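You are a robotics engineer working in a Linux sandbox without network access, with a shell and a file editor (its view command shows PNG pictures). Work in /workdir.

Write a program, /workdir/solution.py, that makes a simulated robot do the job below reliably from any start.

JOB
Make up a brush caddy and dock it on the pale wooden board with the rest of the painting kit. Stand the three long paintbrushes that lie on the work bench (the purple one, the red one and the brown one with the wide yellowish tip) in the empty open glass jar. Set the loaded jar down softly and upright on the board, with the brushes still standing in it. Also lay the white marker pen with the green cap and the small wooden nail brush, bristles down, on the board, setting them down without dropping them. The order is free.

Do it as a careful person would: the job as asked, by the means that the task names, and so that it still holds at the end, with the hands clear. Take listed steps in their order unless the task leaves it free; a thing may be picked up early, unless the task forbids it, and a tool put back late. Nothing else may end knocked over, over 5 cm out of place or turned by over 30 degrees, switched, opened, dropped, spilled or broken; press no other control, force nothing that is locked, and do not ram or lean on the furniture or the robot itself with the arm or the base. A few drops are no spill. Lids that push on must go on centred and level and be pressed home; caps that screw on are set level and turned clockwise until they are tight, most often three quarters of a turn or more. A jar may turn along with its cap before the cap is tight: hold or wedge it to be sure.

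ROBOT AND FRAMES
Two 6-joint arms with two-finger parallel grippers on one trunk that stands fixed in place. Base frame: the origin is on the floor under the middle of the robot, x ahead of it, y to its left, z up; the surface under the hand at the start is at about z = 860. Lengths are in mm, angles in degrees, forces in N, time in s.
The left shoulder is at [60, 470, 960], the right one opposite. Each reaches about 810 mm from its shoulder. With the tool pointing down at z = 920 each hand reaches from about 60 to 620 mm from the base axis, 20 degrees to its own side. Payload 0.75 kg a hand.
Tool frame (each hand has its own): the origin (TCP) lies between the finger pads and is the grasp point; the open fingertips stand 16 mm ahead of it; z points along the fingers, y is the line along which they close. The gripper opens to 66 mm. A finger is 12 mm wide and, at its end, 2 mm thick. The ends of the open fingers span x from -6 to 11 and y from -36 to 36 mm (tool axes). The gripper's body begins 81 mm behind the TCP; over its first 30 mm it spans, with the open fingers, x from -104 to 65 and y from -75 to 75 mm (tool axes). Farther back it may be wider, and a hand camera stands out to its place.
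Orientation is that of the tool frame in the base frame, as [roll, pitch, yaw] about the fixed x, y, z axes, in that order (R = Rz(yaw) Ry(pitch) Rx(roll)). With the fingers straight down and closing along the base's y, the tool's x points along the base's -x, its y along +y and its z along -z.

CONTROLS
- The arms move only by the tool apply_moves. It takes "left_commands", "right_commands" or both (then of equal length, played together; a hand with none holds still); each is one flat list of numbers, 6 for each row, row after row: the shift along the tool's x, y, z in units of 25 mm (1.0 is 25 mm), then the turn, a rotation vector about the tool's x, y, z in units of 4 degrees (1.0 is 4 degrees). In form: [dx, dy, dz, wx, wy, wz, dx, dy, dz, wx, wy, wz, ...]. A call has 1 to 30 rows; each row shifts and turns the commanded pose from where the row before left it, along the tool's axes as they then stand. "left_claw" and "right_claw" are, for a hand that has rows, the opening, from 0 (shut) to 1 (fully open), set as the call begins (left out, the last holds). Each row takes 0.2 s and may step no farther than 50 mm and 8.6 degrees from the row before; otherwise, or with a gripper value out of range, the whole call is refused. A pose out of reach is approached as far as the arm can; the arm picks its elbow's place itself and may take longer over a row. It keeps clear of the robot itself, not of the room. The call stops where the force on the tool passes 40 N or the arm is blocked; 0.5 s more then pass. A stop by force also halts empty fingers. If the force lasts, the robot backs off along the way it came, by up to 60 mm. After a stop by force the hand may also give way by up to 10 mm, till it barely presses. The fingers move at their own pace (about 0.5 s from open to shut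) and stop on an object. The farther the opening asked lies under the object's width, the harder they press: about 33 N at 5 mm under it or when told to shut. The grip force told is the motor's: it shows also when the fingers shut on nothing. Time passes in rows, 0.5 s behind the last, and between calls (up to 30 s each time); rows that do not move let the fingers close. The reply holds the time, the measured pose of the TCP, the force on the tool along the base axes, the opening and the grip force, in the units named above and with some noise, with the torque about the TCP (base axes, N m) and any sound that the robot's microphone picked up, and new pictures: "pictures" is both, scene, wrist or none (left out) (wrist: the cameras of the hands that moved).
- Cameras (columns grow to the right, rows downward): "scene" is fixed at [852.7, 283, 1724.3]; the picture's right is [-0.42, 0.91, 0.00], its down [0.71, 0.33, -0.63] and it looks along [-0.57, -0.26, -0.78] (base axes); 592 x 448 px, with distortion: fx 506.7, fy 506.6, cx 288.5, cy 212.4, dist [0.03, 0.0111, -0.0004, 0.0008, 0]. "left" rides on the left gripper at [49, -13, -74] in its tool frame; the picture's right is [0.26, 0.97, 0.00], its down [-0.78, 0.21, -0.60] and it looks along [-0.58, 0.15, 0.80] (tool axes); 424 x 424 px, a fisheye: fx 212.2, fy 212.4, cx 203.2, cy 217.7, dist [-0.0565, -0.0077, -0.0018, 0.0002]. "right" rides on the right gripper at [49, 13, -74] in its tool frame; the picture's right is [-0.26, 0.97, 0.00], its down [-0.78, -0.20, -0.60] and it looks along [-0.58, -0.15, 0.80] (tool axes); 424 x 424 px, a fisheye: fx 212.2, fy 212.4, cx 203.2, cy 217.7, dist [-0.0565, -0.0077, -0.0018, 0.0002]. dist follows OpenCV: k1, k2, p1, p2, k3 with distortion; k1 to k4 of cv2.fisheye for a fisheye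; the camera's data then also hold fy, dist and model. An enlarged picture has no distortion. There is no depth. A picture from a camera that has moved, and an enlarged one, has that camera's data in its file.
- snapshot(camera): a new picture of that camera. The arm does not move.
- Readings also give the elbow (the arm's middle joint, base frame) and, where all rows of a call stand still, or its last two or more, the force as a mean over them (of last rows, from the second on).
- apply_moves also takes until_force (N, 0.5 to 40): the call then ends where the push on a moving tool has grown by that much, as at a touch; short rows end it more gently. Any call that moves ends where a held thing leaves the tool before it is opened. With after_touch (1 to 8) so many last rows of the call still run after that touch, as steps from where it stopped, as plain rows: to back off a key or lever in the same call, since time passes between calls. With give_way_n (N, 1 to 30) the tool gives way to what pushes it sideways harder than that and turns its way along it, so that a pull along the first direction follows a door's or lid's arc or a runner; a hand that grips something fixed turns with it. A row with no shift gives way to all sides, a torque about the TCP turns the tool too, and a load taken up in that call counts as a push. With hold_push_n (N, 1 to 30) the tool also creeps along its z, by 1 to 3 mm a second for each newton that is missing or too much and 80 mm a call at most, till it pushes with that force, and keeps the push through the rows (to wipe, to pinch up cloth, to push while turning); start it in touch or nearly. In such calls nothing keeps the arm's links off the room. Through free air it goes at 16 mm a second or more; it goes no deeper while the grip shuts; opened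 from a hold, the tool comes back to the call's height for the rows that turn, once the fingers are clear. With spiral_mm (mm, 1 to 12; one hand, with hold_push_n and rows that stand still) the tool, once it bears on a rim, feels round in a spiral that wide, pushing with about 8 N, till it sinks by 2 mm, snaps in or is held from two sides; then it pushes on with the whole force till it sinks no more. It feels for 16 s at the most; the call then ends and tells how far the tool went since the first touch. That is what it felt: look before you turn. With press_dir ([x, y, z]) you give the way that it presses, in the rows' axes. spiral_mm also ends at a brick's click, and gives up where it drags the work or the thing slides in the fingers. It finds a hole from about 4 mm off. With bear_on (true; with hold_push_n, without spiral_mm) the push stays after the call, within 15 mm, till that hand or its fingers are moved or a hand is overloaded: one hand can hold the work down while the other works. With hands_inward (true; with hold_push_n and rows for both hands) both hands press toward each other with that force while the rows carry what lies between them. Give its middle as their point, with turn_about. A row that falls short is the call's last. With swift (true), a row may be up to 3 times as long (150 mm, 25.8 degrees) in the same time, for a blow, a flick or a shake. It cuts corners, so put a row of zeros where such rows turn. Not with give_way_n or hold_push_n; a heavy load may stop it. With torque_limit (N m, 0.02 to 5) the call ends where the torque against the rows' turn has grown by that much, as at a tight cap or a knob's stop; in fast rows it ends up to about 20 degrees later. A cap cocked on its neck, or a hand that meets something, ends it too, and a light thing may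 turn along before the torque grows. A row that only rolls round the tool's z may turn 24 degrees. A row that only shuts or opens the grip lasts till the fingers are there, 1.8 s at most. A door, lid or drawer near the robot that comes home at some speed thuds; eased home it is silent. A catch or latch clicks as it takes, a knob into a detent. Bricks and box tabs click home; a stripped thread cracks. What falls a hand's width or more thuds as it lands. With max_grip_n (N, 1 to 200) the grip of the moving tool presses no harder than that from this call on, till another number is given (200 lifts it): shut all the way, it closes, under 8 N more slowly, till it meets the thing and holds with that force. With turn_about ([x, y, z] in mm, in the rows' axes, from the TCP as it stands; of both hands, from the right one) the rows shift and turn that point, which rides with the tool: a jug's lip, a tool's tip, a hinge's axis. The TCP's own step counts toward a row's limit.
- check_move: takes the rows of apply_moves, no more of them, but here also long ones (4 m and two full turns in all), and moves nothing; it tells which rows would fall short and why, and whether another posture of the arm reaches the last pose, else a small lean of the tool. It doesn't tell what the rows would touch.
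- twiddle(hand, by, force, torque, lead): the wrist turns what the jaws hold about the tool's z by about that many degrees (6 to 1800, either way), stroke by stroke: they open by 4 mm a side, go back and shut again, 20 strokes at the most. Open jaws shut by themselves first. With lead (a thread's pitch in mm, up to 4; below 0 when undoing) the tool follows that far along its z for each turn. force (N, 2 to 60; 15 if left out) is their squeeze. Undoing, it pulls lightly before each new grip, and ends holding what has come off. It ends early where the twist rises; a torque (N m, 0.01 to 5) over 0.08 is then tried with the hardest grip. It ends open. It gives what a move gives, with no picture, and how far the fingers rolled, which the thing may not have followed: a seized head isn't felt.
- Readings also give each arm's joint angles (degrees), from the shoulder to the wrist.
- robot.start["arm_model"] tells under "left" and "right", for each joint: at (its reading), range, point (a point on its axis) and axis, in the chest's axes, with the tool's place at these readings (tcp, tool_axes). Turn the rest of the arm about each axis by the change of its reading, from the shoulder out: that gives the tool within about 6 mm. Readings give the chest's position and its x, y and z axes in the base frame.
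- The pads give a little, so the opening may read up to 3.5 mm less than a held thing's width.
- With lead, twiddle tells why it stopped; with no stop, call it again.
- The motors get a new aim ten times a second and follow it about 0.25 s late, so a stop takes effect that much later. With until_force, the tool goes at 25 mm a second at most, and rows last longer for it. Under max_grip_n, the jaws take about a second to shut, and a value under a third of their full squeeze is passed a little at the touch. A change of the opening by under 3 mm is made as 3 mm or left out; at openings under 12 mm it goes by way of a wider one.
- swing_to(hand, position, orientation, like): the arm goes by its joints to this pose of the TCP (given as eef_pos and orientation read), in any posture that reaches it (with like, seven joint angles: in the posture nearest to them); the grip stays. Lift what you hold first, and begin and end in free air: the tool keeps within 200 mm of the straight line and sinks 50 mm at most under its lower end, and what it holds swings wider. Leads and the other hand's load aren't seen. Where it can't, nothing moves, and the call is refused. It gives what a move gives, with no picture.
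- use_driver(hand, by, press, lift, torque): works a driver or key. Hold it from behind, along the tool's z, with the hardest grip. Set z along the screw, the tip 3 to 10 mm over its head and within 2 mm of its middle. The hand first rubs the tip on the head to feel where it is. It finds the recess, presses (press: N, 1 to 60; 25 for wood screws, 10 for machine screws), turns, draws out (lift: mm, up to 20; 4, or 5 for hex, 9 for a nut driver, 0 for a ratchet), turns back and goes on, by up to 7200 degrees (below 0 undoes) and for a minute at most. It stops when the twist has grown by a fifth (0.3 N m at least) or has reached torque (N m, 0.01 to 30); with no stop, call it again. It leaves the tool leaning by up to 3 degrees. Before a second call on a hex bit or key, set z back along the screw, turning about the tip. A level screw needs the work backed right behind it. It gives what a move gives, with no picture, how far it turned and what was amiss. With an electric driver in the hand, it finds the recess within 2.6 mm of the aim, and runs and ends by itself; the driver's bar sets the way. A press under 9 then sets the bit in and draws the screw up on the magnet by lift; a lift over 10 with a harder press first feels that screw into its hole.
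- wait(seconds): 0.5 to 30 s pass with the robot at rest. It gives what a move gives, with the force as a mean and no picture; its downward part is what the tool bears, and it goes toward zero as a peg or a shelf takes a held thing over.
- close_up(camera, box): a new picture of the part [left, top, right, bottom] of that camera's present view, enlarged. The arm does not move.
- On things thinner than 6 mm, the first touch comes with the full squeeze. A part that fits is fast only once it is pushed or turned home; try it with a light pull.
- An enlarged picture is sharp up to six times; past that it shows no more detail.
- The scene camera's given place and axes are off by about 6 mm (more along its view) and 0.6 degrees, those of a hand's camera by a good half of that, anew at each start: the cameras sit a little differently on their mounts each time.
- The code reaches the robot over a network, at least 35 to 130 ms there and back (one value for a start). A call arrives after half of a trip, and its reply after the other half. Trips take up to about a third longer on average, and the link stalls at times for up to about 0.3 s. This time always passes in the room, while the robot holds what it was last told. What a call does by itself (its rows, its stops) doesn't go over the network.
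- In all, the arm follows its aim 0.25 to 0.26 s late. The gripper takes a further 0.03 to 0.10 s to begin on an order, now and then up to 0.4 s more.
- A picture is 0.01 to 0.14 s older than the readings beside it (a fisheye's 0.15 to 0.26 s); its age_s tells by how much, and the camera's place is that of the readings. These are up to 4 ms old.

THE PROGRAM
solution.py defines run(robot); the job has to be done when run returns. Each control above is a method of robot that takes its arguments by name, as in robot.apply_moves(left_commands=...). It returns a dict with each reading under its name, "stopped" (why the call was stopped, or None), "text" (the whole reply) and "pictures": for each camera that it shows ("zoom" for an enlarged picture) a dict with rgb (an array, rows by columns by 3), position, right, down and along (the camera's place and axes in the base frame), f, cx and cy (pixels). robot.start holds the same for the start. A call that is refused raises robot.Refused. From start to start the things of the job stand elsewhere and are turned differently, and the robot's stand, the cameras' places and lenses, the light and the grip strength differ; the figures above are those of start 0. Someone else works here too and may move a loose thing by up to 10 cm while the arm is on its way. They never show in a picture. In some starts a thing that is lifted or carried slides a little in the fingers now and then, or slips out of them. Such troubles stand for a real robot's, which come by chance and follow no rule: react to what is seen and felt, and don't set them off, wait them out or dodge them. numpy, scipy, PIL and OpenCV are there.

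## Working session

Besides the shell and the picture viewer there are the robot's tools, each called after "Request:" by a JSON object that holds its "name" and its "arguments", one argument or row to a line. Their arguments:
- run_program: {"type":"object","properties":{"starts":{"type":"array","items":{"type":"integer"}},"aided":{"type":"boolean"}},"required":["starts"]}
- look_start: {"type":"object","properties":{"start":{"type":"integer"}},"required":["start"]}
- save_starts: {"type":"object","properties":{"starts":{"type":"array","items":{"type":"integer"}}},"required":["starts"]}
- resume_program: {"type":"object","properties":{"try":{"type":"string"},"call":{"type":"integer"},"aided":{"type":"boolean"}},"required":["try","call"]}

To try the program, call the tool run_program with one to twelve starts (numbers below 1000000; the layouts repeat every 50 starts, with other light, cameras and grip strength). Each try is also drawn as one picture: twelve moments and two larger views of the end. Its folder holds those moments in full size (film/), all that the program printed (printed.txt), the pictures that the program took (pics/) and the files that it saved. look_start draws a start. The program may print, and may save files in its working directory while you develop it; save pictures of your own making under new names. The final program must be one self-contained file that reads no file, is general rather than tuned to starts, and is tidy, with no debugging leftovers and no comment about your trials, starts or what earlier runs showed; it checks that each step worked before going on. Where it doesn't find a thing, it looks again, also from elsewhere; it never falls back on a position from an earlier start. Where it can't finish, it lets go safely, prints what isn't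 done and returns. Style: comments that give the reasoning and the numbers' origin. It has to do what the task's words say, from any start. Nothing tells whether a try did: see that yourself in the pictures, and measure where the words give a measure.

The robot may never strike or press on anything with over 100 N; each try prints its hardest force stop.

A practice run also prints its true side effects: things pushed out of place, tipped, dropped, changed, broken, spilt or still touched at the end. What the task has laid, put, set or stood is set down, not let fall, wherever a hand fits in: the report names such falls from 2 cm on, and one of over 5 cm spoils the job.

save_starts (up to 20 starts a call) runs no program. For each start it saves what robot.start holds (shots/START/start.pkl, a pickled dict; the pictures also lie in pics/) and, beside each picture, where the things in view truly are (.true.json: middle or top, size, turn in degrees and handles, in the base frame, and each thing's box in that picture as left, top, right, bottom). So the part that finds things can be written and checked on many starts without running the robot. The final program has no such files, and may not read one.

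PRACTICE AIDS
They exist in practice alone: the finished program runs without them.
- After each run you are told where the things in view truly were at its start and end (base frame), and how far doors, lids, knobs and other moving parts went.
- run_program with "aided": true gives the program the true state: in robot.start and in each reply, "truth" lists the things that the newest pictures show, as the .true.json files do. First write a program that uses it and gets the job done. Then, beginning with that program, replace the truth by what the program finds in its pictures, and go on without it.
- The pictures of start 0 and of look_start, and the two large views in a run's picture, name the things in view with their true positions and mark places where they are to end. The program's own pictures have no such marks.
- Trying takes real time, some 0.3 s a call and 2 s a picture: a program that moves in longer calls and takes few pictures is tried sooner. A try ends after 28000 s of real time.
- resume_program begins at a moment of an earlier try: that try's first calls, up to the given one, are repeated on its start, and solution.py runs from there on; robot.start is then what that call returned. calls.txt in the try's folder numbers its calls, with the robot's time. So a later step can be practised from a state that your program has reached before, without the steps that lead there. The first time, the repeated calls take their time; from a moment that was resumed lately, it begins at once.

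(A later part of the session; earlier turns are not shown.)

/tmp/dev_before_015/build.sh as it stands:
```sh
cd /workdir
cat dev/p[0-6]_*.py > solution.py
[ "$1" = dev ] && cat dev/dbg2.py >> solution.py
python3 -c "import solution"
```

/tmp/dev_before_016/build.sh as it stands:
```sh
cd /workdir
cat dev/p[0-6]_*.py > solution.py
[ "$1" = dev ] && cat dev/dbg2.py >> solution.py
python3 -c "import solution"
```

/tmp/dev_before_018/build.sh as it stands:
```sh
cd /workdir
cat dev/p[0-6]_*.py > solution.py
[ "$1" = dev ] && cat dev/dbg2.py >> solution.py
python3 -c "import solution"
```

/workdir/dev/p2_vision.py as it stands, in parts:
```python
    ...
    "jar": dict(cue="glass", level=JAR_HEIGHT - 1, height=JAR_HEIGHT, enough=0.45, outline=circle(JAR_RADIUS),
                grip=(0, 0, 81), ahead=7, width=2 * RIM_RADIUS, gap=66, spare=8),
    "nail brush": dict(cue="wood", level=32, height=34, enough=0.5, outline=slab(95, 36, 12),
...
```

```bash
cd /workdir && cat dev/p6_job.py; cat dev/dbg2.py
```

```text
# ----------------------------------------------------------------------- job

DOWN = tool_axes(180, 0)
TRIES = 6       # for each thing
ROUNDS = 6 * TRIES + 1
FAINT_TIP, CLEAR_TIP = 0.6, 0.9     # scores of a brush's tip: a part of the shaft alone can give the first
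TOO_TIGHT = 80  # a plan of this cost has the hand about a centimetre inside something


class Job:
    def __init__(self, robot):
        self.arms = {side: Arm(robot, side) for side in SHOULDER}
        self.scene = Scene(robot, self.arms)
        self.planner = Planner(self.scene)
        self.placed = set()             # set down on the board by the hand, and not touched since
        self.tries = Counter()          # how often each thing has been searched for or reached for
        self.origin = None              # where the held thing was seen before it was picked up
        self.offset = np.zeros(3)       # where the arm found it, less that

    def travel(self, arm, p, R, step=35, **options):
        """Go to a pose by a clear route; the options apply to the last leg."""
        for at, axes in self.planner.route(arm, p, R)[:-1]:
            if np.linalg.norm(at - p) > 5 and (np.linalg.norm(at - arm.p) > 5 or axes is R):
                arm.go(at, axes, step, within=8 if arm.held else None)
        arm.go(p, R, step, **options)

    def park(self):
        """Both hands high and to the sides, where they hide nothing from the fixed camera."""
        for side, arm in self.arms.items():
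            p = np.array([240.0, 450.0 * SIGN[side], 1100.0])
            if np.linalg.norm(arm.p - p) > 25:
                self.travel(arm, p, DOWN, step=45)

    def calibrate(self):
        """Aim the fixed camera by the fingers; as given, it is off by up to 25 mm at the bench."""
        scene, swings = self.scene, []
        for side, arm in self.arms.items():
            p, R = np.array([450.0, 140.0 * SIGN[side], 1030.0]), tool_axes(180 - 20 * SIGN[side], -45)
            self.park()
            before = scene.close_up(p, 105)
            self.travel(arm, p, R, step=45, gap=FULL_GAP)
            shift, score = fit_fingers(scene.close_up(p, 105), before, arm.p, arm.R, arm.gap, 35)
            if score > 0.5:
                ray = arm.p - before.position
                swings.append(np.cross(unit(ray + shift), unit(ray)))
        if swings:
            scene.aim = Rotation.from_rotvec(np.mean(swings, axis=0)).as_matrix()

    def search(self, name):
        """Look for a thing from above with the hand cameras."""
        for y, side in product((360.0, 120.0), SHOULDER):
            arm = self.arms[side]
            self.travel(arm, np.array([340.0, y * SIGN[side], 1090.0]), DOWN, gap=FULL_GAP, look="wrist")
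            best = candidates(self.scene.apart_from(arm.view(), name), name)[0]
            self.park()
            if self.scene.confirm([best]):
                return
            if best.score > THINGS[name]["enough"] + 0.15 and name not in ("board", "jar"):
                self.scene.seen[name] = best        # the hand camera will check it again before the grip
                return

    def lift(self, arm, grasp, height):
        """Shut the fingers on a thing and raise it."""
        name, kind = grasp.name, THINGS[grasp.name]
        arm.grip(0)
        if arm.gap > kind["width"] + 1.5 or arm.reply["stopped"]:
            # A fingertip has caught on the bench or its edge, or on the jar's shoulder.
            arm.grip(kind["gap"])
            arm.go(arm.p + UP * kind["spare"], step=2, within=1.5)
            arm.grip(0)
        if not -7 < arm.gap - kind["width"] < 8 or arm.reply["stopped"]:    # the pads give by up to 3.5 mm
            gap = arm.gap
            arm.grip(kind["gap"])
            arm.go(arm.p - arm.R[:, 2] * 50, step=10)
            raise Trouble("the fingers did not get the %s (opening %.0f mm)" % (name, gap))
        arm.held, self.origin = grasp, self.scene.seen.pop(name)
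        self.offset = arm.p - grasp.at(self.origin)[0]
        self.scene.standing.pop(name, None)
        self.placed.discard(name)
        arm.go(arm.p + UP * height, step=8, within=4)
        if not arm.holds():
            raise Trouble("the %s has left the fingers" % name)

    def pick(self, arm, grasp):
        """Pick up a thing that lies flat, homing in on it with the hand camera."""
        name, kind = grasp.name, THINGS[grasp.name]
        thing = seen = self.scene.seen[name]
        self.travel(arm, *grasp.at(thing, HOVER), gap=kind["gap"], look="wrist")
        # The arm errs by up to 30 mm. The search goes farther along the thing, and all round a faint
        # one, so that a thing that has been moved is not taken for a partial match at its old place.
        for reach, next_height in zip((60, 10) if wood_on_wood(thing) else ((60, 25), (60, 25)), (22, None)):
            thing = scan(arm.view(), name, thing.p, reach, thing.yaw + np.arange(-8, 9), 1, axes=turn(UP, thing.yaw))[0]
            if thing.score < kind["enough"] - 0.1 or np.linalg.norm(thing.p - seen.p) > 40:
                raise Trouble("the %s is not where it was" % name)
            if next_height:
                arm.go(*grasp.at(thing, next_height), step=15, within=3, look="wrist")
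        arm.go(*grasp.at(thing, 10), step=8)
        if name == "nail brush":        # held by its wood alone, so that the fingers will stay above the marker
            arm.go(*grasp.at(thing), step=5, within=2.5)
        else:                           # the fingertips have to get down to the bench
            lowest = grasp.at(thing, -15)[0][2]
            arm.touch_down(lowest)
            if grasp.roll:              # the lower finger of a rolled hand rises as they close
                arm.grip(kind["width"] + 9)
                arm.touch_down(lowest)
        self.lift(arm, grasp, 30)

    def check_jar(self):
        """A close-up of the jar, which has to be where it was last seen."""
        jar = self.scene.seen["jar"]
        view = self.scene.jar_close_up(jar)
        if fit_rim(self.scene.unblocked(view), jar, 6).score < THINGS["jar"]["enough"] - 0.1:
            raise Trouble("the jar is not where it was")
        return view

    def pick_jar(self, arm, grasp):
        """Take the jar by its neck, which the fingers clear by 4 mm a side."""
        jar, reach = self.scene.seen["jar"], 26
        self.travel(arm, *self.planner.before_jar(grasp, jar), gap=FULL_GAP, within=3, look="wrist")
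        self.check_jar()
        # The hand points some degrees off its reading and so drifts as it slides in: it looks again on the way.
        for distance in (30, 14, 0):
            jar = fit_jar(arm.view(), jar, reach)
            if jar.score < 0.25:
                raise Trouble("the jar does not show between the fingers")
            (p, R), reach = grasp.at(jar), 8
            arm.go(p + distance * heading(grasp.azimuth), R, step=7, within=2, look="wrist" if distance else None)
        self.lift(arm, grasp, 18)

    def set_down(self, arm, grasp, spot, offset):
        """Lower the held thing till it bears, open just enough to free it, and draw back."""
        name = grasp.name
        p, R = grasp.at(spot)
        p = p + offset
        arm.go(p + UP * 20, R, step=6, within=2.5)
        arm.go(p + UP * 14, R, step=3)
        if not arm.touch_down(p[2] - 35) or not arm.holds():
            raise Trouble("the %s did not come to rest" % name)
        arm.grip(min(THINGS[name]["width"] + 12, FULL_GAP))
        arm.held = None
        self.scene.seen[name] = spot
        self.scene.standing.pop(name, None)
        if name == "jar":
            self.scene.standing = {brush: azimuth + spot.yaw for brush, azimuth in self.scene.standing.items()}
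            spot.yaw = 0.0
        arm.go(arm.p - R[:, 2] * 60, R, step=10)

    def over_origin(self, arm):
        """Bring the held thing back to just above where it came from."""
        p, R = arm.held.at(self.origin, 25)
        self.travel(arm, p + self.offset, R, step=12 if arm.held.name == "jar" else 25)

    def put_back(self):
        """Empty the hands after a step that went wrong."""
        for arm in self.arms.values():
            if arm.holds():
                self.over_origin(arm)
                self.set_down(arm, arm.held, self.origin, self.offset)
            elif arm.held:
                arm.grip(THINGS[arm.held.name]["gap"])
                arm.held = None

    def laid(self):
        return [name for name in LAYOUT if name in self.placed and self.scene.on_board(name, overhang=8)]

    def load_error(self, arm, grasp, spot, offset):
        """How far the thing that is held over a spot appears from where it should be: up to 20 mm."""
        p, R = grasp.at(spot)
        believed = Sighting(grasp.name, arm.p - offset + arm.R @ R.T @ (spot.p - p), spot.yaw)
        if grasp.name == "jar":
            fit = fit_rim(self.scene.jar_close_up(believed), believed, 16)
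        else:
            view = self.scene.close_up(believed.p + UP * 15, 95)
            fit = scan(view, grasp.name, believed.p, 24, believed.yaw + np.array([-3, 0, 3]), 1)[0]
        return (fit.p - believed.p) * (fit.score > 0.25)    # the fingers hide part of it

    def bring_to_board(self, arm, grasp, spots):
        """Set the held thing down on the board, which is checked once more from just above it."""
        name, scene = grasp.name, self.scene
        # The arm errs in height as it did at the pick; sideways only if the hand goes neither far nor round.
        offset = self.offset * (1 if name == "jar" else UP)
        for _ in range(3):
            cost, way = self.planner.setting(grasp, self.planner.roomiest(name, spots)[1])
            if cost == np.inf:
                break
            hold, spot = way
            p, R = hold.at(spot, 25)
            self.travel(arm, p + offset, R, step=12 if name == "jar" else 20, within=4)
            if not scene.board_moved():
                self.set_down(arm, hold, spot, offset - self.load_error(arm, hold, spot, offset))
                self.placed.add(name)
                return
            self.over_origin(arm)
            scene.survey()
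            if "board" not in scene.seen:
                break
            spots = self.planner.layout()
        raise Trouble("the %s cannot be brought to the board" % name)

    def gauge(self, arm, grasp, azimuth):
        """How much higher the held brush's tip is than the readings put it, felt by standing it on the bench.

        That may be 20 mm either way, and one camera can't tell it from an error to the side."""
        spot = self.planner.gauging_spot(grasp, azimuth)
        if spot is None:
            return 0.0
        p, R = grasp.upright(spot, azimuth, WAY_IN[0][2])
        self.travel(arm, p + UP * 45, R, step=30, within=6)
        arm.go(p + UP * 25, R, step=8)
        touched = arm.touch_down(p[2] - 28)
        error = p[2] - arm.p[2]
        arm.go(p + UP * 60, R, step=20)
        if not touched or not arm.holds() or error < -30:
            raise Trouble("the %s has slipped in the fingers" % grasp.name)
        return error

    def sight_tip(self, arm, pose, tip, azimuth, before, reach=35):
        """How far the held brush's tip appears from `tip`, where the pose should put it, and the score."""
        view = self.check_jar()
        p, R = pose
        believed = arm.p + arm.R @ R.T @ (tip - p)
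        return fit_tip(view, before, believed, turn(heading(azimuth + 90), WAY_IN[0][2]) @ UP, reach)

    def tip_error(self, arm, grasp, azimuth, error, before):
        """Hold the brush on end beside the jar's mouth and see how far its tip is off to the side, and how surely."""
        jar, lean = self.scene.seen["jar"], WAY_IN[0][2]
        axis = turn(heading(azimuth + 90), lean) @ UP

        def paleness(tip):      # the dark handle shows best against the bench, the brightest thing in blue
            axes = np.column_stack([axis, unit(np.cross(axis, before.position - tip))])
            colours, seen = before.sample(View.grid(tip + 25 * axis, (55, 14), 2, axes))
            return np.mean(np.minimum(colours[..., 2], 1) * seen)

        tips = [jar.p + UP * (JAR_HEIGHT + 25) + 45 * heading(azimuth + swing) for swing in range(120, 241, 30)]
        tips = [tip for tip in tips if reachable(arm.side, *grasp.upright(tip - error, azimuth, lean)) is not None]
        best = None, 0.0
        for tip in sorted(tips, key=paleness, reverse=True)[:3]:
            pose = grasp.upright(tip - error, azimuth, lean)
            self.travel(arm, *pose, step=30, within=4)
            best = max(best, self.sight_tip(arm, pose, tip, azimuth, before), key=lambda sighting: sighting[1])
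            if best[1] > CLEAR_TIP:
                break
        if best[1] < FAINT_TIP:
            raise Trouble("the tip of the %s does not show" % grasp.name)
        return best

    def aim_at_jar(self, arm, grasp, azimuth, before):
        """Bring the held brush's tip over the jar's mouth; gives the poses that lead in from there."""
        scene, jar = self.scene, self.scene.seen["jar"]
        error = UP * self.gauge(arm, grasp, azimuth)
        shift, surety = self.tip_error(arm, grasp, azimuth, error, before)
        # Each brush goes in beside those before it, not onto them.
        foot = jar.p + heading(azimuth + 90) * SIGN[arm.side] * 8 * min(len(scene.standing), 1)
        tips = [(foot + UP * height - heading(azimuth) * near, lean) for height, near, lean in WAY_IN]
        # Over the mouth, standing brushes may hide the tip, which looks like an error along the line
        # of sight. So after a clear sighting beside the jar, it is only checked across that line.
        reach = (3, 20) if surety > CLEAR_TIP else 35
        for _ in range(3):
            error = error + shift
            poses = [grasp.upright(tip - error, azimuth, lean) for tip, lean in tips]
            arm.go(*poses[0], step=15, within=3)
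            shift, score = self.sight_tip(arm, poses[0], tips[0][0], azimuth, before, reach)
            if score < CLEAR_TIP or np.linalg.norm(shift) < 5:
                return poses
        raise Trouble("the tip of the %s does not stay over the jar" % grasp.name)

    def lower_into_jar(self, arm, poses):
        """Lower the brush till its tip is about 5 mm above the jar's floor, let go and draw back."""
        try:
            arm.go(*poses[1], step=10)
            arm.go(*poses[2], step=8)
            if arm.p[2] > poses[2][0][2] + 12:
                raise Trouble("the %s does not go into the jar" % arm.held.name)
        except Trouble:
            if arm.holds():
                for pose in poses[1::-1]:
                    arm.go(*pose, step=10)
                raise
        arm.grip(24)
        arm.held = None
        arm.go(arm.p - arm.R[:, 2] * 70, step=15)

    def stand_in_jar(self, arm, grasp):
        """Pick a brush up and stand it in the jar, handle first."""
        name, scene = grasp.name, self.scene
        # The backdrop against which the tip will be sighted, taken while no hand is in front of it.
        before = scene.unblocked(scene.jar_close_up(scene.seen["jar"])).without([scene.seen[name].body(3)])
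        azimuth = self.planner.standing(grasp)[1]
        self.pick(arm, grasp)
        poses = self.aim_at_jar(arm, grasp, azimuth, before)
        scene.standing[name] = azimuth      # from here on, even a slip would leave it in the jar
        self.placed.discard("jar")          # the jar is to be set down with all three in it
        self.lower_into_jar(arm, poses)

    def move(self, grasp, spots):
        """Pick a thing up and bring it to its place."""
        arm = self.arms[grasp.side]
        if grasp.name in BRUSHES:
            self.stand_in_jar(arm, grasp)
        else:
            (self.pick_jar if grasp.name == "jar" else self.pick)(arm, grasp)
            self.bring_to_board(arm, grasp, spots)

    def undone(self):
        done = self.laid() + [name for name in self.scene.standing if name not in self.scene.seen]
        return [name for name in ("marker", "nail brush", *BRUSHES, "jar") if name not in done]

    def step(self):
        """Look at the bench and move the thing that is easiest now; False if there is none left to try.

        The board's things come first, while the hand has room there, and the jar comes last."""
        scene, planner = self.scene, self.planner
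        self.put_back()
        self.park()
        scene.survey()
        for name in dict.fromkeys(["board", "jar", *self.undone()]):
            if name not in scene.seen and self.tries[name] < TRIES:
                self.tries[name] += 2
                self.search(name)
        spots = {}
        if "board" in scene.seen:
            spots = planner.layout()
            self.placed.discard(planner.in_the_way([name for name in self.laid() if self.tries[name] < 3], spots))
        plans = {name: planner.best_grasp(name, spots.get(name)) for name in self.undone()
                 if self.tries[name] < TRIES and name in scene.seen and ("jar" in scene.seen if name in BRUSHES else spots)}
        plans = {name: plan for name, plan in plans.items() if plan[0] < TOO_TIGHT}
        jar_plan = plans.pop("jar", (np.inf, None))
        order = {"marker": 0, "nail brush": 10}
        _, name = cheapest((plans[name][0] + order.get(name, 20) + 8 * self.tries[name], name) for name in plans)
        cost, grasp = plans.get(name, (np.inf, None))
        # A jar that stands out of a hand's reach, or in its way, is brought to the board first.
        if cost > 7 and jar_plan[0] < np.inf and (
                cost == np.inf or not scene.on_board("jar") and planner.cost_after_docking(name, spots) < cost - 6):
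            cost, grasp = jar_plan
        if cost == np.inf:
            return False
        self.tries[grasp.name] += 1
        self.move(grasp, spots)
        return True


def run(robot):
    job = Job(robot)

    def attempt(action):
        """What the action returns, or True if it went wrong, so that the work goes on."""
        try:
            return action()
        except (Trouble, robot.Refused) as trouble:
            print("Looking again:", trouble)
            return True

    attempt(job.calibrate)
    for _ in range(ROUNDS):
        if not attempt(job.step):
            break
    attempt(job.put_back)
    attempt(job.park)
    undone = job.undone()
    print("Not in place: " + ", ".join(undone) if undone else "The caddy and the kit are on the board.")

# ======================= DEV LOGGER =======================
import pickle,time,traceback,builtins
np.set_printoptions(precision=1,suppress=True,linewidth=220)
TN={'purple brush':'purple flat brush','red brush':'red flat brush','brown brush':'wide bristle brush','marker':'marker pen','nail brush':'nail brush','board':'birch painting panel','jar':'open empty jar'}
LOG=[]; TAG=['']; TRUE={}; JOB=[]; TRACE=[]; NOTES=[]
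def print(*a):
    s=' '.join(map(str,a)); TRACE.append(s)
    if s.startswith(('Looking','Not in','   STOP','   SOUND')): NOTES.append('%d %s'%(len(LOG)-1,s.strip().replace('Looking again: ','')[:70]))
def _truth(r):
    for t in r.get('truth') or []:
        o=TRUE.get(t['name']); TRUE[t['name']]=t
        if o and 'centre' in t and 'centre' in o:
            d=np.array(t['centre'])-o['centre']; held=[TN[a.held.name] for a in JOB[0].arms.values() if a.held] if JOB else []
            if 'open empty jar' in held: held+=[TN[b] for b in BRUSHES]
            if t['name'] not in held and 'dye' not in t['name'] and (np.linalg.norm(d)>4 or abs(wrap(t.get('yaw',0)-o.get('yaw',0)))>8):
                print('   ~%d'%(len(LOG)-1),t['name'],'by',d,'to',t['centre'],'yaw',o.get('yaw'),t.get('yaw'),'tilt',t.get('tilt'))
                if np.linalg.norm(d)>25 or t['name'] not in [TN[b] for b in BRUSHES] and np.linalg.norm(d)>8: NOTES.append('~%d %s %s'%(len(LOG)-1,t['name'][:10],d.astype(int)))
        if t['name']=='open empty jar' and t['tilt']>6 and not(o and o['tilt']>6): NOTES.append('%d jar tilt %d'%(len(LOG)-1,t['tilt']))
class Logged:
    def __init__(s,robot): s._r=robot; s.start=robot.start; s.Refused=robot.Refused; LOG.append(('start',robot.start)); _truth(robot.start)
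    def __getattr__(s,n):
        f=getattr(s._r,n)
        def g(**k):
            r=f(**k); r['call']=(n,k); LOG.append((TAG[-1],r)); _truth(r)
            if r.get('stopped'): print('   STOP %d'%(len(LOG)-1),r['stopped'])
            snd=[l for l in r.get('text','').split('\n') if 'sound' in l.lower() or 'hear' in l.lower()]
            if snd: print('   SOUND %d'%(len(LOG)-1),snd)
            return r
        return g
def _err(f):
    t=TRUE.get(TN[f.name])
    if not t: return ''
    return 'err %s %.0f'%((f.p-t['centre'])[:2],0 if f.name=='jar' else wrap(f.yaw-t['yaw'],180 if f.name in('board','nail brush') else 360))
def _t(n):
    t=TRUE.get(TN[n]); return t and (t['centre'],t['yaw'],t['tilt'],t.get('foot_top_z'))
def _fmt(v):
    if isinstance(v,Grasp): return '<%s %s az%d t%d r%d>'%(v.side,v.name,v.azimuth,v.tilt,v.roll)
    if isinstance(v,Sighting): return '<%s %s y%.0f s%.2f %s>'%(v.name,v.p,v.yaw,v.score,_err(v))
    if isinstance(v,tuple): return ' '.join(map(_fmt,v))
    if isinstance(v,(float,np.floating)): return '%.2f'%v
    if isinstance(v,list) and v and isinstance(v[0],Sighting): return _fmt(v[0])
    if isinstance(v,(Arm,View,Job,Scene,Planner,dict,list)) or getattr(v,'ndim',0)==2: return ''
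    return str(v)
def _wrap(owner,name,pre=False,post=True,only=None,extra=None):
    f=owner.get(name) if isinstance(owner,dict) else getattr(owner,name,None)
    if f is None: return
    def g(*a,**k):
        top=TAG[-1]; show=only is None or top in only
        if pre and show: print('%d'%len(LOG),name,_fmt(a))
        TAG.append(name if pre else top)
        try: r=f(*a,**k)
        finally: TAG.pop()
        if post and show: print('  %d'%(len(LOG)-1),name,'->',_fmt(r),extra(a,r) if extra else '')
        return r
    if isinstance(owner,dict): owner[name]=g
    else: setattr(owner,name,g)
_G=globals()
def _touch(a,r):
    arm=a[0]; s='z %.1f gap %.1f F %s'%(arm.p[2],arm.gap,arm.reply[arm.side+'_force'])
    if arm.held and TRUE:
        t=_t(arm.held.name); s+=' '+str(t)
        if min(abs(_foot(arm.held.name)-860),abs(_foot(arm.held.name)-878))>2.5: NOTES.append('%d touch %s foot %d'%(len(LOG)-1,arm.held.name,t[3][0]))
    return s
def _foot(n): return _t(n)[0][2]-9 if n=='marker' else _t(n)[3][0]
def _inset(n):
    b=TRUE[TN['board']]; t=TRUE[TN[n]]
    return Sighting('board',b['centre'],b['yaw']).inset(Sighting(n,t['centre'],t['yaw']).ring(0))
def _apart(n,m):
    a,b=(Sighting(k,at_height(TRUE[TN[k]]['centre'],0),TRUE[TN[k]]['yaw']) for k in(n,m))
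    return Solid([a.body()]).clearance(b.ring(9))
def _over(a,r):
    if not TRUE: return ''
    arm=a[1]; b=TRUE[TN[arm.held.name]]; h=heading(b['yaw']); c=abs(np.cos(np.radians(b['yaw']-bearing(arm.R[:,2]))))
    lean=np.radians(min(abs(90-b['tilt'])/max(c,0.3),12)); tip=np.array(b['centre'])+THINGS[arm.held.name]['outline'].min(0)[0]*(h*np.sin(lean)+UP*np.cos(lean))
    d=tip-TRUE[TN['jar']]['centre']-UP*43
    if np.hypot(*d[:2])>15 or abs(d[2]-WAY_IN[0][0]+JAR_HEIGHT)>7: NOTES.append('%d tip at %s'%(len(LOG)-1,d.round()))
    return 'true tip rel rim %s'%d
for _n in('calibrate','search','pick','pick_jar','bring_to_board','stand_in_jar','lower_into_jar','set_down'): _wrap(Job,_n,True,False)
_wrap(Scene,'survey',True,False); _wrap(Scene,'inspect'); _wrap(Scene,'board_moved'); _wrap(Planner,'in_the_way'); _wrap(Scene,'has_fallen',extra=lambda a,r:_fmt(a[2]))
_wrap(_G,'scan',only=['pick','bring_to_board']); _wrap(_G,'fit_rim',only=['pick_jar','stand_in_jar','bring_to_board']); _wrap(_G,'fit_tip'); _wrap(_G,'fit_fingers'); _wrap(_G,'fit_jar'); _wrap(_G,'fit_load'); _wrap(Job,'load_error')
_wrap(Planner,'roomiest',only=['bring_to_board']); _wrap(Planner,'standing',only=['stand_in_jar']); _wrap(Planner,'cost_after_docking'); _wrap(Planner,'gauging_spot'); _wrap(Job,'gauge'); _wrap(Job,'aim_at_jar',extra=_over)
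_wrap(Arm,'touch_down',extra=_touch); _wrap(Scene,'hidden',extra=lambda a,r:a[2].name)
_wrap(Job,'lift',extra=lambda a,r:'gap %.1f'%a[1].gap)
_gr=Arm.grip
def _grip(s,gap,*a,**k):
    _gr(s,gap,*a,**k)
    if gap==0:
        print('  %d grip -> %.1f z %.1f'%(len(LOG)-1,s.gap,s.p[2]))
        if len(LOG)>4 and any(r.get('call',(0,{}))[1].get(s.side+'_claw')==0 for _,r in LOG[-8:-1]): NOTES.append('%d regrip %.0f'%(len(LOG)-1,s.gap))
Arm.grip=_grip
_wrap(Job,'lower_into_jar',extra=lambda a,r:TRUE and str([_t(n) for n in BRUSHES+['jar'] if _t(n)[0][2]>890]))
_i=Job.__init__
def _init(s,r): _i(s,r); JOB.append(s)
Job.__init__=_init
_run=run
def run(robot):
    t0=time.process_time()
    try: _run(Logged(robot))
    except Exception: builtins.print(traceback.format_exc()[-900:]); print(traceback.format_exc())
    finally:
        end='calls %d cpu %.0f'%(len(LOG),time.process_time()-t0); print('END',end)
        if TRUE:
            for n in TN: print('   ',n,_t(n))
            j=np.array(_t('jar')[0]); bad=[n for n in BRUSHES if np.hypot(*(_t(n)[0]-j)[:2])>45 or abs(_t(n)[3][0]-882)>9 or _t(n)[3][1]<1030]
            bad+=[n for n in LAYOUT if abs(_foot(n)-878)>2 or _inset(n)<-6 or n!='marker' and _t(n)[2]>5]
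            end=('BAD %s '%bad if bad else 'OK ')+end+' inset %s apart %s'%([int(_inset(n)) for n in LAYOUT],[int(_apart(*p)) for p in(('marker','nail brush'),('marker','jar'),('nail brush','jar'))])
        builtins.print(end,'|','; '.join(NOTES[:9]))
        open('trace.txt','w').write('\n'.join(TRACE))
        for _,r in LOG:
            for p in (r.get('pictures') or {}).values(): p['rgb']=cv2.imencode('.jpg',np.ascontiguousarray(p['rgb'][:,:,::-1]),[cv2.IMWRITE_JPEG_QUALITY,97,cv2.IMWRITE_JPEG_SAMPLING_FACTOR,cv2.IMWRITE_JPEG_SAMPLING_FACTOR_444])[1]
        pickle.dump(LOG,open('log.pkl','wb'))
```

```bash
cd /workdir && sed -i 's/grip=(0, 0, 81), ahead=7, width=2 \* RIM_RADIUS, gap=66, spare=8/grip=(0, 0, 83), ahead=7, width=2 * RIM_RADIUS, gap=66, spare=7/' dev/p2_vision.py && grep -n "0, 0, 83" dev/p2_vision.py && sh dev/build.sh dev && cp -r dev /tmp/dev_before_021
```

```text
34:                grip=(0, 0, 83), ahead=7, width=2 * RIM_RADIUS, gap=66, spare=7),
```

Request:
{"name": "run_program", "arguments": {
  "starts": [38,23,33,37,29,39,24,36],
  "aided": true
}}

```text
start 38: the program ran to its end; ended at 341 s after 215 calls; force stops 0; side effects: none; picture: runs/021_start38/film.png
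truly, at the start (base frame, mm): purple flat brush middle [352.0, 211.0, 865.0], turned -88.0 degrees; open empty jar middle [404.0, -5.0, 903.0], turned 87.0 degrees; red flat brush middle [395.0, 161.0, 865.0], turned 86.0 degrees; wide bristle brush middle [371.0, -297.0, 865.0], turned -57.0 degrees; birch painting panel middle [389.0, -123.0, 869.0], turned 177.0 degrees; marker pen middle [258.0, 134.0, 869.0], turned -85.0 degrees; nail brush middle [230.0, -281.0, 877.0], turned 119.0 degrees; red-stained jar lid middle [547.0, -87.0, 865.0], turned 90.0 degrees; red pigment jar middle [582.0, -183.0, 917.0], turned -90.0 degrees; pigment spoon middle [550.0, 175.0, 867.0], turned 5.0 degrees; navy jar lid middle [584.0, 31.0, 865.0], turned -90.0 degrees; violet pigment jar middle [620.0, -108.0, 917.0], turned -90.0 degrees; pencil middle [571.0, -242.0, 863.0], turned 157.0 degrees; lilac tissue middle [549.0, -303.0, 860.0], its own corners [[527.0, -226.0, 860.0], [476.0, -334.0, 860.0], [571.0, -379.0, 860.0], [622.0, -271.0, 860.0]], 100% lying open; white tissue middle [547.0, -324.0, 861.0], its own corners [[518.0, -250.0, 861.0], [477.0, -362.0, 860.0], [575.0, -398.0, 860.0], [616.0, -286.0, 862.0]], 100% lying open
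truly, at the end (base frame, mm): purple flat brush middle [458.0, -96.0, 974.0], turned 0.0 degrees; open empty jar middle [435.0, -104.0, 921.0], turned 87.0 degrees; red flat brush middle [456.0, -106.0, 967.0], turned -7.0 degrees; wide bristle brush middle [454.0, -116.0, 971.0], turned -9.0 degrees; birch painting panel middle [389.0, -124.0, 869.0], turned 178.0 degrees; marker pen middle [389.0, -174.0, 887.0], turned -4.0 degrees; nail brush middle [350.0, -101.0, 895.0], turned 135.0 degrees; white tissue middle [547.0, -324.0, 861.0], its own corners [[518.0, -250.0, 861.0], [477.0, -362.0, 860.0], [575.0, -398.0, 860.0], [616.0, -286.0, 862.0]], 100% lying open; granite grinding slab middle [565.0, 335.0, 870.0], turned -87.0 degrees; lilac tissue middle [549.0, -303.0, 860.0], its own corners [[527.0, -226.0, 860.0], [476.0, -334.0, 860.0], [571.0, -379.0, 860.0], [622.0, -271.0, 860.0]], 100% lying open; batch stamp middle [430.0, -770.0, 899.0], turned -90.0 degrees; recipe card middle [280.0, -830.0, 860.0], its own corners [[238.0, -769.0, 860.0], [247.0, -896.0, 860.0], [322.0, -891.0, 860.0], [313.0, -764.0, 860.0]], 100% lying open
truly, parts that move: right hot plate heat dial turns from 210 (shut) to 0 (open) degrees: 210 at the start, 210 to 210 on the way, 210 at the end
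OK calls 216 cpu 30 inset [3, 2, 9] apart [21, 30, 12] | ~69 wide brist [ 22 -21   0]; 82 the brown brush has slipped in the fingers

start 23: the program ran to its end; ended at 308 s after 196 calls; force stops 0; side effects: none; picture: runs/021_start23/film.png
truly, at the start (base frame, mm): purple flat brush middle [412.0, 310.0, 865.0], turned -80.0 degrees; open empty jar middle [417.0, -44.0, 903.0], turned -107.0 degrees; red flat brush middle [308.0, 248.0, 865.0], turned 68.0 degrees; wide bristle brush middle [410.0, -304.0, 865.0], turned 90.0 degrees; birch painting panel middle [262.0, -6.0, 869.0], turned -68.0 degrees; marker pen middle [218.0, 184.0, 869.0], turned -93.0 degrees; nail brush middle [352.0, -304.0, 877.0], turned -92.0 degrees; pigment spoon middle [550.0, 225.0, 867.0], turned 5.0 degrees; navy jar lid middle [584.0, 81.0, 865.0], turned -90.0 degrees; red pigment jar middle [582.0, -133.0, 917.0], turned -90.0 degrees; red-stained jar lid middle [547.0, -38.0, 865.0], turned 90.0 degrees; lilac tissue middle [549.0, -253.0, 860.0], its own corners [[527.0, -176.0, 860.0], [476.0, -285.0, 860.0], [571.0, -329.0, 860.0], [622.0, -221.0, 860.0]], 100% lying open; white tissue middle [547.0, -274.0, 861.0], its own corners [[518.0, -200.0, 861.0], [477.0, -312.0, 860.0], [575.0, -348.0, 860.0], [616.0, -236.0, 862.0]], 100% lying open; pencil middle [571.0, -192.0, 863.0], turned 157.0 degrees; granite grinding slab middle [565.0, 385.0, 870.0], turned -87.0 degrees; violet pigment jar middle [620.0, -58.0, 917.0], turned -90.0 degrees
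truly, at the end (base frame, mm): purple flat brush middle [320.0, -33.0, 974.0], turned -3.0 degrees; open empty jar middle [298.0, -42.0, 921.0], turned -100.0 degrees; red flat brush middle [310.0, -39.0, 971.0], turned -6.0 degrees; wide bristle brush middle [319.0, -45.0, 969.0], turned -2.0 degrees; birch painting panel middle [262.0, -6.0, 869.0], turned -68.0 degrees; marker pen middle [220.0, -24.0, 887.0], turned 110.0 degrees; nail brush middle [261.0, 37.0, 895.0], turned -112.0 degrees; weighing dish middle [350.0, 540.0, 875.0], turned -90.0 degrees; granite grinding slab middle [565.0, 385.0, 870.0], turned -87.0 degrees; recipe card middle [280.0, -780.0, 860.0], its own corners [[238.0, -719.0, 860.0], [246.0, -846.0, 860.0], [322.0, -841.0, 860.0], [313.0, -714.0, 860.0]], 100% lying open; white tissue middle [547.0, -274.0, 861.0], its own corners [[518.0, -200.0, 861.0], [477.0, -312.0, 860.0], [575.0, -348.0, 860.0], [616.0, -236.0, 862.0]], 100% lying open; dish of linseed oil middle [595.0, 565.0, 875.0], turned -90.0 degrees; lilac tissue middle [549.0, -253.0, 860.0], its own corners [[527.0, -176.0, 860.0], [476.0, -285.0, 860.0], [571.0, -329.0, 860.0], [622.0, -221.0, 860.0]], 100% lying open
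truly, parts that move: right hot plate heat dial turns from 210 (shut) to 0 (open) degrees: 210 at the start, 210 to 210 on the way, 210 at the end
OK calls 197 cpu 29 inset [7, 8, 10] apart [10, 25, 17] | ~19 marker pen [16 46  0]; ~20 marker pen [15 45  0]; 22 the marker is not where it was; 178 regrip 55

start 33: the program ran to its end; ended at 337 s after 208 calls; force stops 0; side effects: none; picture: runs/021_start33/film.png
truly, at the start (base frame, mm): purple flat brush middle [475.0, 176.0, 865.0], turned 4.0 degrees; open empty jar middle [490.0, 59.0, 903.0], turned -28.0 degrees; red flat brush middle [391.0, 366.0, 865.0], turned -18.0 degrees; wide bristle brush middle [392.0, -194.0, 865.0], turned 5.0 degrees; birch painting panel middle [317.0, 7.0, 869.0], turned 83.0 degrees; marker pen middle [355.0, 254.0, 869.0], turned -19.0 degrees; nail brush middle [367.0, -327.0, 877.0], turned 44.0 degrees; red pigment jar middle [632.0, -83.0, 917.0], turned -90.0 degrees; red-stained jar lid middle [597.0, 13.0, 865.0], turned 90.0 degrees; lilac tissue middle [599.0, -203.0, 860.0], its own corners [[577.0, -126.0, 860.0], [526.0, -234.0, 860.0], [621.0, -279.0, 860.0], [672.0, -171.0, 860.0]], 100% lying open; white tissue middle [597.0, -224.0, 861.0], its own corners [[568.0, -150.0, 861.0], [527.0, -262.0, 860.0], [625.0, -298.0, 860.0], [666.0, -186.0, 862.0]], 100% lying open; pencil middle [621.0, -142.0, 863.0], turned 157.0 degrees
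truly, at the end (base frame, mm): purple flat brush middle [358.0, 61.0, 978.0], turned 3.0 degrees; open empty jar middle [343.0, 51.0, 921.0], turned -28.0 degrees; red flat brush middle [363.0, 56.0, 967.0], turned 5.0 degrees; wide bristle brush middle [365.0, 46.0, 972.0], turned 14.0 degrees; birch painting panel middle [319.0, 7.0, 869.0], turned 83.0 degrees; marker pen middle [274.0, 16.0, 887.0], turned 84.0 degrees; nail brush middle [326.0, -29.0, 895.0], turned -56.0 degrees; weighing dish middle [400.0, 590.0, 875.0], turned -90.0 degrees; recipe card middle [330.0, -730.0, 860.0], its own corners [[288.0, -669.0, 860.0], [297.0, -796.0, 860.0], [372.0, -791.0, 860.0], [363.0, -664.0, 860.0]], 100% lying open; pestle middle [357.0, 779.0, 954.0], turned -34.0 degrees; porcelain muller middle [535.0, 610.0, 911.0], turned -90.0 degrees; mortar middle [386.0, 760.0, 905.0], turned -60.0 degrees; granite grinding slab middle [615.0, 435.0, 870.0], turned -87.0 degrees
truly, parts that move: right hot plate heat dial turns from 210 (shut) to 0 (open) degrees: 210 at the start, 210 to 210 on the way, 210 at the end
OK calls 209 cpu 35 inset [9, 12, 9] apart [6, 21, 11] | ~19 marker pen [59 23  0]; ~20 marker pen [23  8  0]; 20 the marker is not where it was

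start 37: the program ran to its end; ended at 286 s after 176 calls; force stops 0; side effects: none; picture: runs/021_start37/film.png
truly, at the start (base frame, mm): purple flat brush middle [493.0, 197.0, 865.0], turned -91.0 degrees; open empty jar middle [504.0, -49.0, 903.0], turned -30.0 degrees; red flat brush middle [425.0, 187.0, 865.0], turned 104.0 degrees; wide bristle brush middle [455.0, -286.0, 865.0], turned -90.0 degrees; birch painting panel middle [360.0, -58.0, 869.0], turned 101.0 degrees; marker pen middle [320.0, 171.0, 869.0], turned 97.0 degrees; nail brush middle [341.0, -340.0, 877.0], turned -85.0 degrees
truly, at the end (base frame, mm): purple flat brush middle [386.0, -3.0, 978.0], turned -17.0 degrees; open empty jar middle [372.0, -5.0, 921.0], turned -30.0 degrees; red flat brush middle [392.0, 4.0, 971.0], turned -18.0 degrees; wide bristle brush middle [394.0, -8.0, 969.0], turned -6.0 degrees; birch painting panel middle [358.0, -57.0, 869.0], turned 100.0 degrees; marker pen middle [315.0, -63.0, 887.0], turned 103.0 degrees; nail brush middle [378.0, -85.0, 895.0], turned 140.0 degrees; recipe card middle [380.0, -780.0, 860.0], its own corners [[338.0, -719.0, 860.0], [347.0, -846.0, 860.0], [422.0, -841.0, 860.0], [413.0, -714.0, 860.0]], 100% lying open; batch stamp middle [530.0, -720.0, 899.0], turned -90.0 degrees
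OK calls 177 cpu 27 inset [9, 10, 8] apart [8, 24, 10] |

start 29: the program ran to its end; ended at 292 s after 178 calls; force stops 0; side effects: none; picture: runs/021_start29/film.png
truly, at the start (base frame, mm): purple flat brush middle [421.0, 227.0, 865.0], turned -66.0 degrees; open empty jar middle [504.0, 9.0, 903.0], turned -9.0 degrees; red flat brush middle [350.0, 120.0, 865.0], turned -90.0 degrees; wide bristle brush middle [466.0, -374.0, 865.0], turned -108.0 degrees; birch painting panel middle [339.0, -159.0, 869.0], turned -96.0 degrees; marker pen middle [289.0, 111.0, 869.0], turned 116.0 degrees; nail brush middle [366.0, -326.0, 877.0], turned 92.0 degrees; red pigment jar middle [632.0, -233.0, 917.0], turned -90.0 degrees; red-stained jar lid middle [597.0, -137.0, 865.0], turned 90.0 degrees; pigment spoon middle [600.0, 125.0, 867.0], turned 5.0 degrees
truly, at the end (base frame, mm): purple flat brush middle [384.0, -94.0, 974.0], turned 13.0 degrees; open empty jar middle [365.0, -109.0, 921.0], turned -7.0 degrees; red flat brush middle [377.0, -104.0, 971.0], turned 8.0 degrees; wide bristle brush middle [386.0, -107.0, 970.0], turned 12.0 degrees; birch painting panel middle [339.0, -159.0, 869.0], turned -96.0 degrees; marker pen middle [295.0, -150.0, 887.0], turned 82.0 degrees; nail brush middle [355.0, -202.0, 895.0], turned -58.0 degrees; pestle middle [357.0, 629.0, 954.0], turned -34.0 degrees; weighing dish middle [400.0, 440.0, 875.0], turned -90.0 degrees; mortar middle [386.0, 610.0, 905.0], turned -60.0 degrees; porcelain muller middle [535.0, 460.0, 911.0], turned -90.0 degrees; white tissue middle [597.0, -374.0, 861.0], its own corners [[568.0, -300.0, 861.0], [527.0, -412.0, 860.0], [625.0, -448.0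, 860.0], [666.0, -336.0, 862.0]], 100% lying open; lilac tissue middle [599.0, -353.0, 860.0], its own corners [[577.0, -276.0, 860.0], [526.0, -384.0, 860.0], [621.0, -429.0, 860.0], [672.0, -321.0, 860.0]], 100% lying open
truly, parts that move: right hot plate heat dial turns from 210 (shut) to 0 (open) degrees: 210 at the start, 210 to 210 on the way, 210 at the end
OK calls 179 cpu 28 inset [8, 5, 4] apart [18, 21, 19] | 117 tip at [ 2. -0. 23.]; 146 tip at [ 1. -1. 25.]

start 39: the program ran to its end; ended at 353 s after 210 calls; force stops 0; side effects: none; picture: runs/021_start39/film.png
truly, at the start (base frame, mm): purple flat brush middle [453.0, 378.0, 865.0], turned -97.0 degrees; open empty jar middle [539.0, 127.0, 903.0], turned -40.0 degrees; red flat brush middle [354.0, 242.0, 865.0], turned -84.0 degrees; wide bristle brush middle [480.0, -256.0, 865.0], turned 88.0 degrees; birch painting panel middle [309.0, -10.0, 869.0], turned -180.0 degrees; marker pen middle [251.0, 201.0, 869.0], turned 95.0 degrees; nail brush middle [301.0, -199.0, 877.0], turned 179.0 degrees; red pigment jar middle [632.0, -83.0, 917.0], turned -90.0 degrees; red-stained jar lid middle [597.0, 12.0, 865.0], turned 90.0 degrees; pigment spoon middle [600.0, 275.0, 867.0], turned 5.0 degrees; lilac tissue middle [599.0, -203.0, 860.0], its own corners [[577.0, -126.0, 860.0], [526.0, -235.0, 860.0], [621.0, -279.0, 860.0], [672.0, -171.0, 860.0]], 100% lying open; white tissue middle [597.0, -224.0, 861.0], its own corners [[568.0, -150.0, 861.0], [527.0, -262.0, 860.0], [625.0, -298.0, 860.0], [666.0, -186.0, 862.0]], 100% lying open; navy jar lid middle [634.0, 131.0, 865.0], turned -90.0 degrees; pencil middle [621.0, -142.0, 863.0], turned 157.0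 degrees
truly, at the end (base frame, mm): purple flat brush middle [368.0, -55.0, 974.0], turned -26.0 degrees; open empty jar middle [353.0, -36.0, 921.0], turned -56.0 degrees; red flat brush middle [374.0, -35.0, 967.0], turned -17.0 degrees; wide bristle brush middle [373.0, -45.0, 970.0], turned -22.0 degrees; birch painting panel middle [310.0, -14.0, 869.0], turned 180.0 degrees; marker pen middle [313.0, 32.0, 887.0], turned 0.0 degrees; nail brush middle [266.0, -38.0, 895.0], turned 42.0 degrees; weighing dish middle [400.0, 590.0, 875.0], turned -90.0 degrees; recipe card middle [330.0, -730.0, 860.0], its own corners [[288.0, -669.0, 860.0], [296.0, -796.0, 860.0], [372.0, -791.0, 860.0], [363.0, -664.0, 860.0]], 100% lying open; granite grinding slab middle [615.0, 435.0, 870.0], turned -87.0 degrees
truly, parts that move: right hot plate heat dial turns from 210 (shut) to 0 (open) degrees: 210 at the start, 210 to 210 on the way, 210 at the end
OK calls 211 cpu 35 inset [9, 0, 10] apart [20, 26, 14] | ~19 marker pen [ 28 -62   0]; 19 the marker is not where it was; 134 regrip 55

start 24: the program ran to its end; ended at 293 s after 194 calls; force stops 0; side effects: none; picture: runs/021_start24/film.png
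truly, at the start (base frame, mm): purple flat brush middle [401.0, 180.0, 865.0], turned -76.0 degrees; open empty jar middle [428.0, -32.0, 903.0], turned 152.0 degrees; red flat brush middle [305.0, 198.0, 865.0], turned 83.0 degrees; wide bristle brush middle [349.0, -321.0, 865.0], turned 100.0 degrees; birch painting panel middle [265.0, -89.0, 869.0], turned 2.0 degrees; marker pen middle [218.0, 197.0, 869.0], turned -87.0 degrees; nail brush middle [246.0, -245.0, 877.0], turned -90.0 degrees; red-stained jar lid middle [547.0, -88.0, 865.0], turned 90.0 degrees; red pigment jar middle [582.0, -183.0, 917.0], turned -90.0 degrees; pigment spoon middle [550.0, 175.0, 867.0], turned 5.0 degrees; navy jar lid middle [584.0, 31.0, 865.0], turned -90.0 degrees; violet pigment jar middle [620.0, -108.0, 917.0], turned -90.0 degrees; pencil middle [571.0, -242.0, 863.0], turned 157.0 degrees; lilac tissue middle [549.0, -303.0, 860.0], its own corners [[527.0, -226.0, 860.0], [476.0, -335.0, 860.0], [571.0, -379.0, 860.0], [622.0, -271.0, 860.0]], 100% lying open; white tissue middle [547.0, -324.0, 861.0], its own corners [[518.0, -250.0, 861.0], [477.0, -362.0, 860.0], [575.0, -398.0, 860.0], [616.0, -286.0, 862.0]], 100% lying open; dried dye root middle [662.0, -238.0, 952.0], turned -119.0 degrees
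truly, at the end (base frame, mm): purple flat brush middle [331.0, -89.0, 976.0], turned 12.0 degrees; open empty jar middle [314.0, -105.0, 921.0], turned 157.0 degrees; red flat brush middle [333.0, -98.0, 967.0], turned 11.0 degrees; wide bristle brush middle [335.0, -109.0, 970.0], turned 2.0 degrees; birch painting panel middle [265.0, -87.0, 869.0], turned 2.0 degrees; marker pen middle [266.0, -40.0, 887.0], turned 179.0 degrees; nail brush middle [227.0, -104.0, 895.0], turned 44.0 degrees; white tissue middle [547.0, -324.0, 861.0], its own corners [[518.0, -250.0, 861.0], [477.0, -362.0, 860.0], [575.0, -398.0, 860.0], [616.0, -286.0, 862.0]], 100% lying open; granite grinding slab middle [565.0, 335.0, 870.0], turned -87.0 degrees; lilac tissue middle [549.0, -303.0, 860.0], its own corners [[527.0, -226.0, 860.0], [476.0, -335.0, 860.0], [571.0, -379.0, 860.0], [622.0, -271.0, 860.0]], 100% lying open; batch stamp middle [430.0, -770.0, 899.0], turned -90.0 degrees; recipe card middle [280.0, -830.0, 860.0], its own corners [[238.0, -769.0, 860.0], [246.0, -896.0, 860.0], [322.0, -891.0, 860.0], [313.0, -764.0, 860.0]], 100% lying open
truly, parts that move: right hot plate heat dial turns from 210 (shut) to 0 (open) degrees: 210 at the start, 210 to 210 on the way, 210 at the end
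OK calls 195 cpu 28 inset [5, 9, 8] apart [13, 20, 16] | 178 regrip 56

start 36: the program ran to its end; ended at 329 s after 219 calls; force stops 0; side effects: none; picture: runs/021_start36/film.png
truly, at the start (base frame, mm): purple flat brush middle [472.0, 332.0, 865.0], turned 69.0 degrees; open empty jar middle [524.0, 123.0, 903.0], turned -38.0 degrees; red flat brush middle [302.0, 365.0, 865.0], turned -88.0 degrees; wide bristle brush middle [402.0, -156.0, 865.0], turned 13.0 degrees; birch painting panel middle [369.0, 53.0, 869.0], turned -102.0 degrees; marker pen middle [361.0, 247.0, 869.0], turned 90.0 degrees; nail brush middle [346.0, -248.0, 877.0], turned -27.0 degrees; recipe card middle [380.0, -730.0, 860.0], its own corners [[338.0, -669.0, 860.0], [347.0, -796.0, 860.0], [422.0, -791.0, 860.0], [413.0, -664.0, 860.0]], 100% lying open; batch stamp middle [530.0, -670.0, 899.0], turned -90.0 degrees
truly, at the end (base frame, mm): purple flat brush middle [428.0, 93.0, 972.0], turned -13.0 degrees; open empty jar middle [405.0, 98.0, 921.0], turned -39.0 degrees; red flat brush middle [426.0, 105.0, 968.0], turned -5.0 degrees; wide bristle brush middle [422.0, 84.0, 972.0], turned -11.0 degrees; birch painting panel middle [365.0, 55.0, 869.0], turned -102.0 degrees; marker pen middle [327.0, 70.0, 887.0], turned 77.0 degrees; nail brush middle [377.0, 20.0, 895.0], turned -63.0 degrees; weighing dish middle [450.0, 590.0, 875.0], turned -90.0 degrees; pestle middle [407.0, 779.0, 954.0], turned -34.0 degrees; recipe card middle [380.0, -730.0, 860.0], its own corners [[338.0, -669.0, 860.0], [347.0, -796.0, 860.0], [422.0, -791.0, 860.0], [413.0, -664.0, 860.0]], 100% lying open; mortar middle [436.0, 760.0, 905.0], turned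 -60.0 degrees; batch stamp middle [530.0, -670.0, 899.0], turned -90.0 degrees; porcelain muller middle [585.0, 610.0, 911.0], turned -90.0 degrees
OK calls 220 cpu 33 inset [14, 7, 1] apart [10, 26, 14] | 105 regrip 9; 136 regrip 56
```

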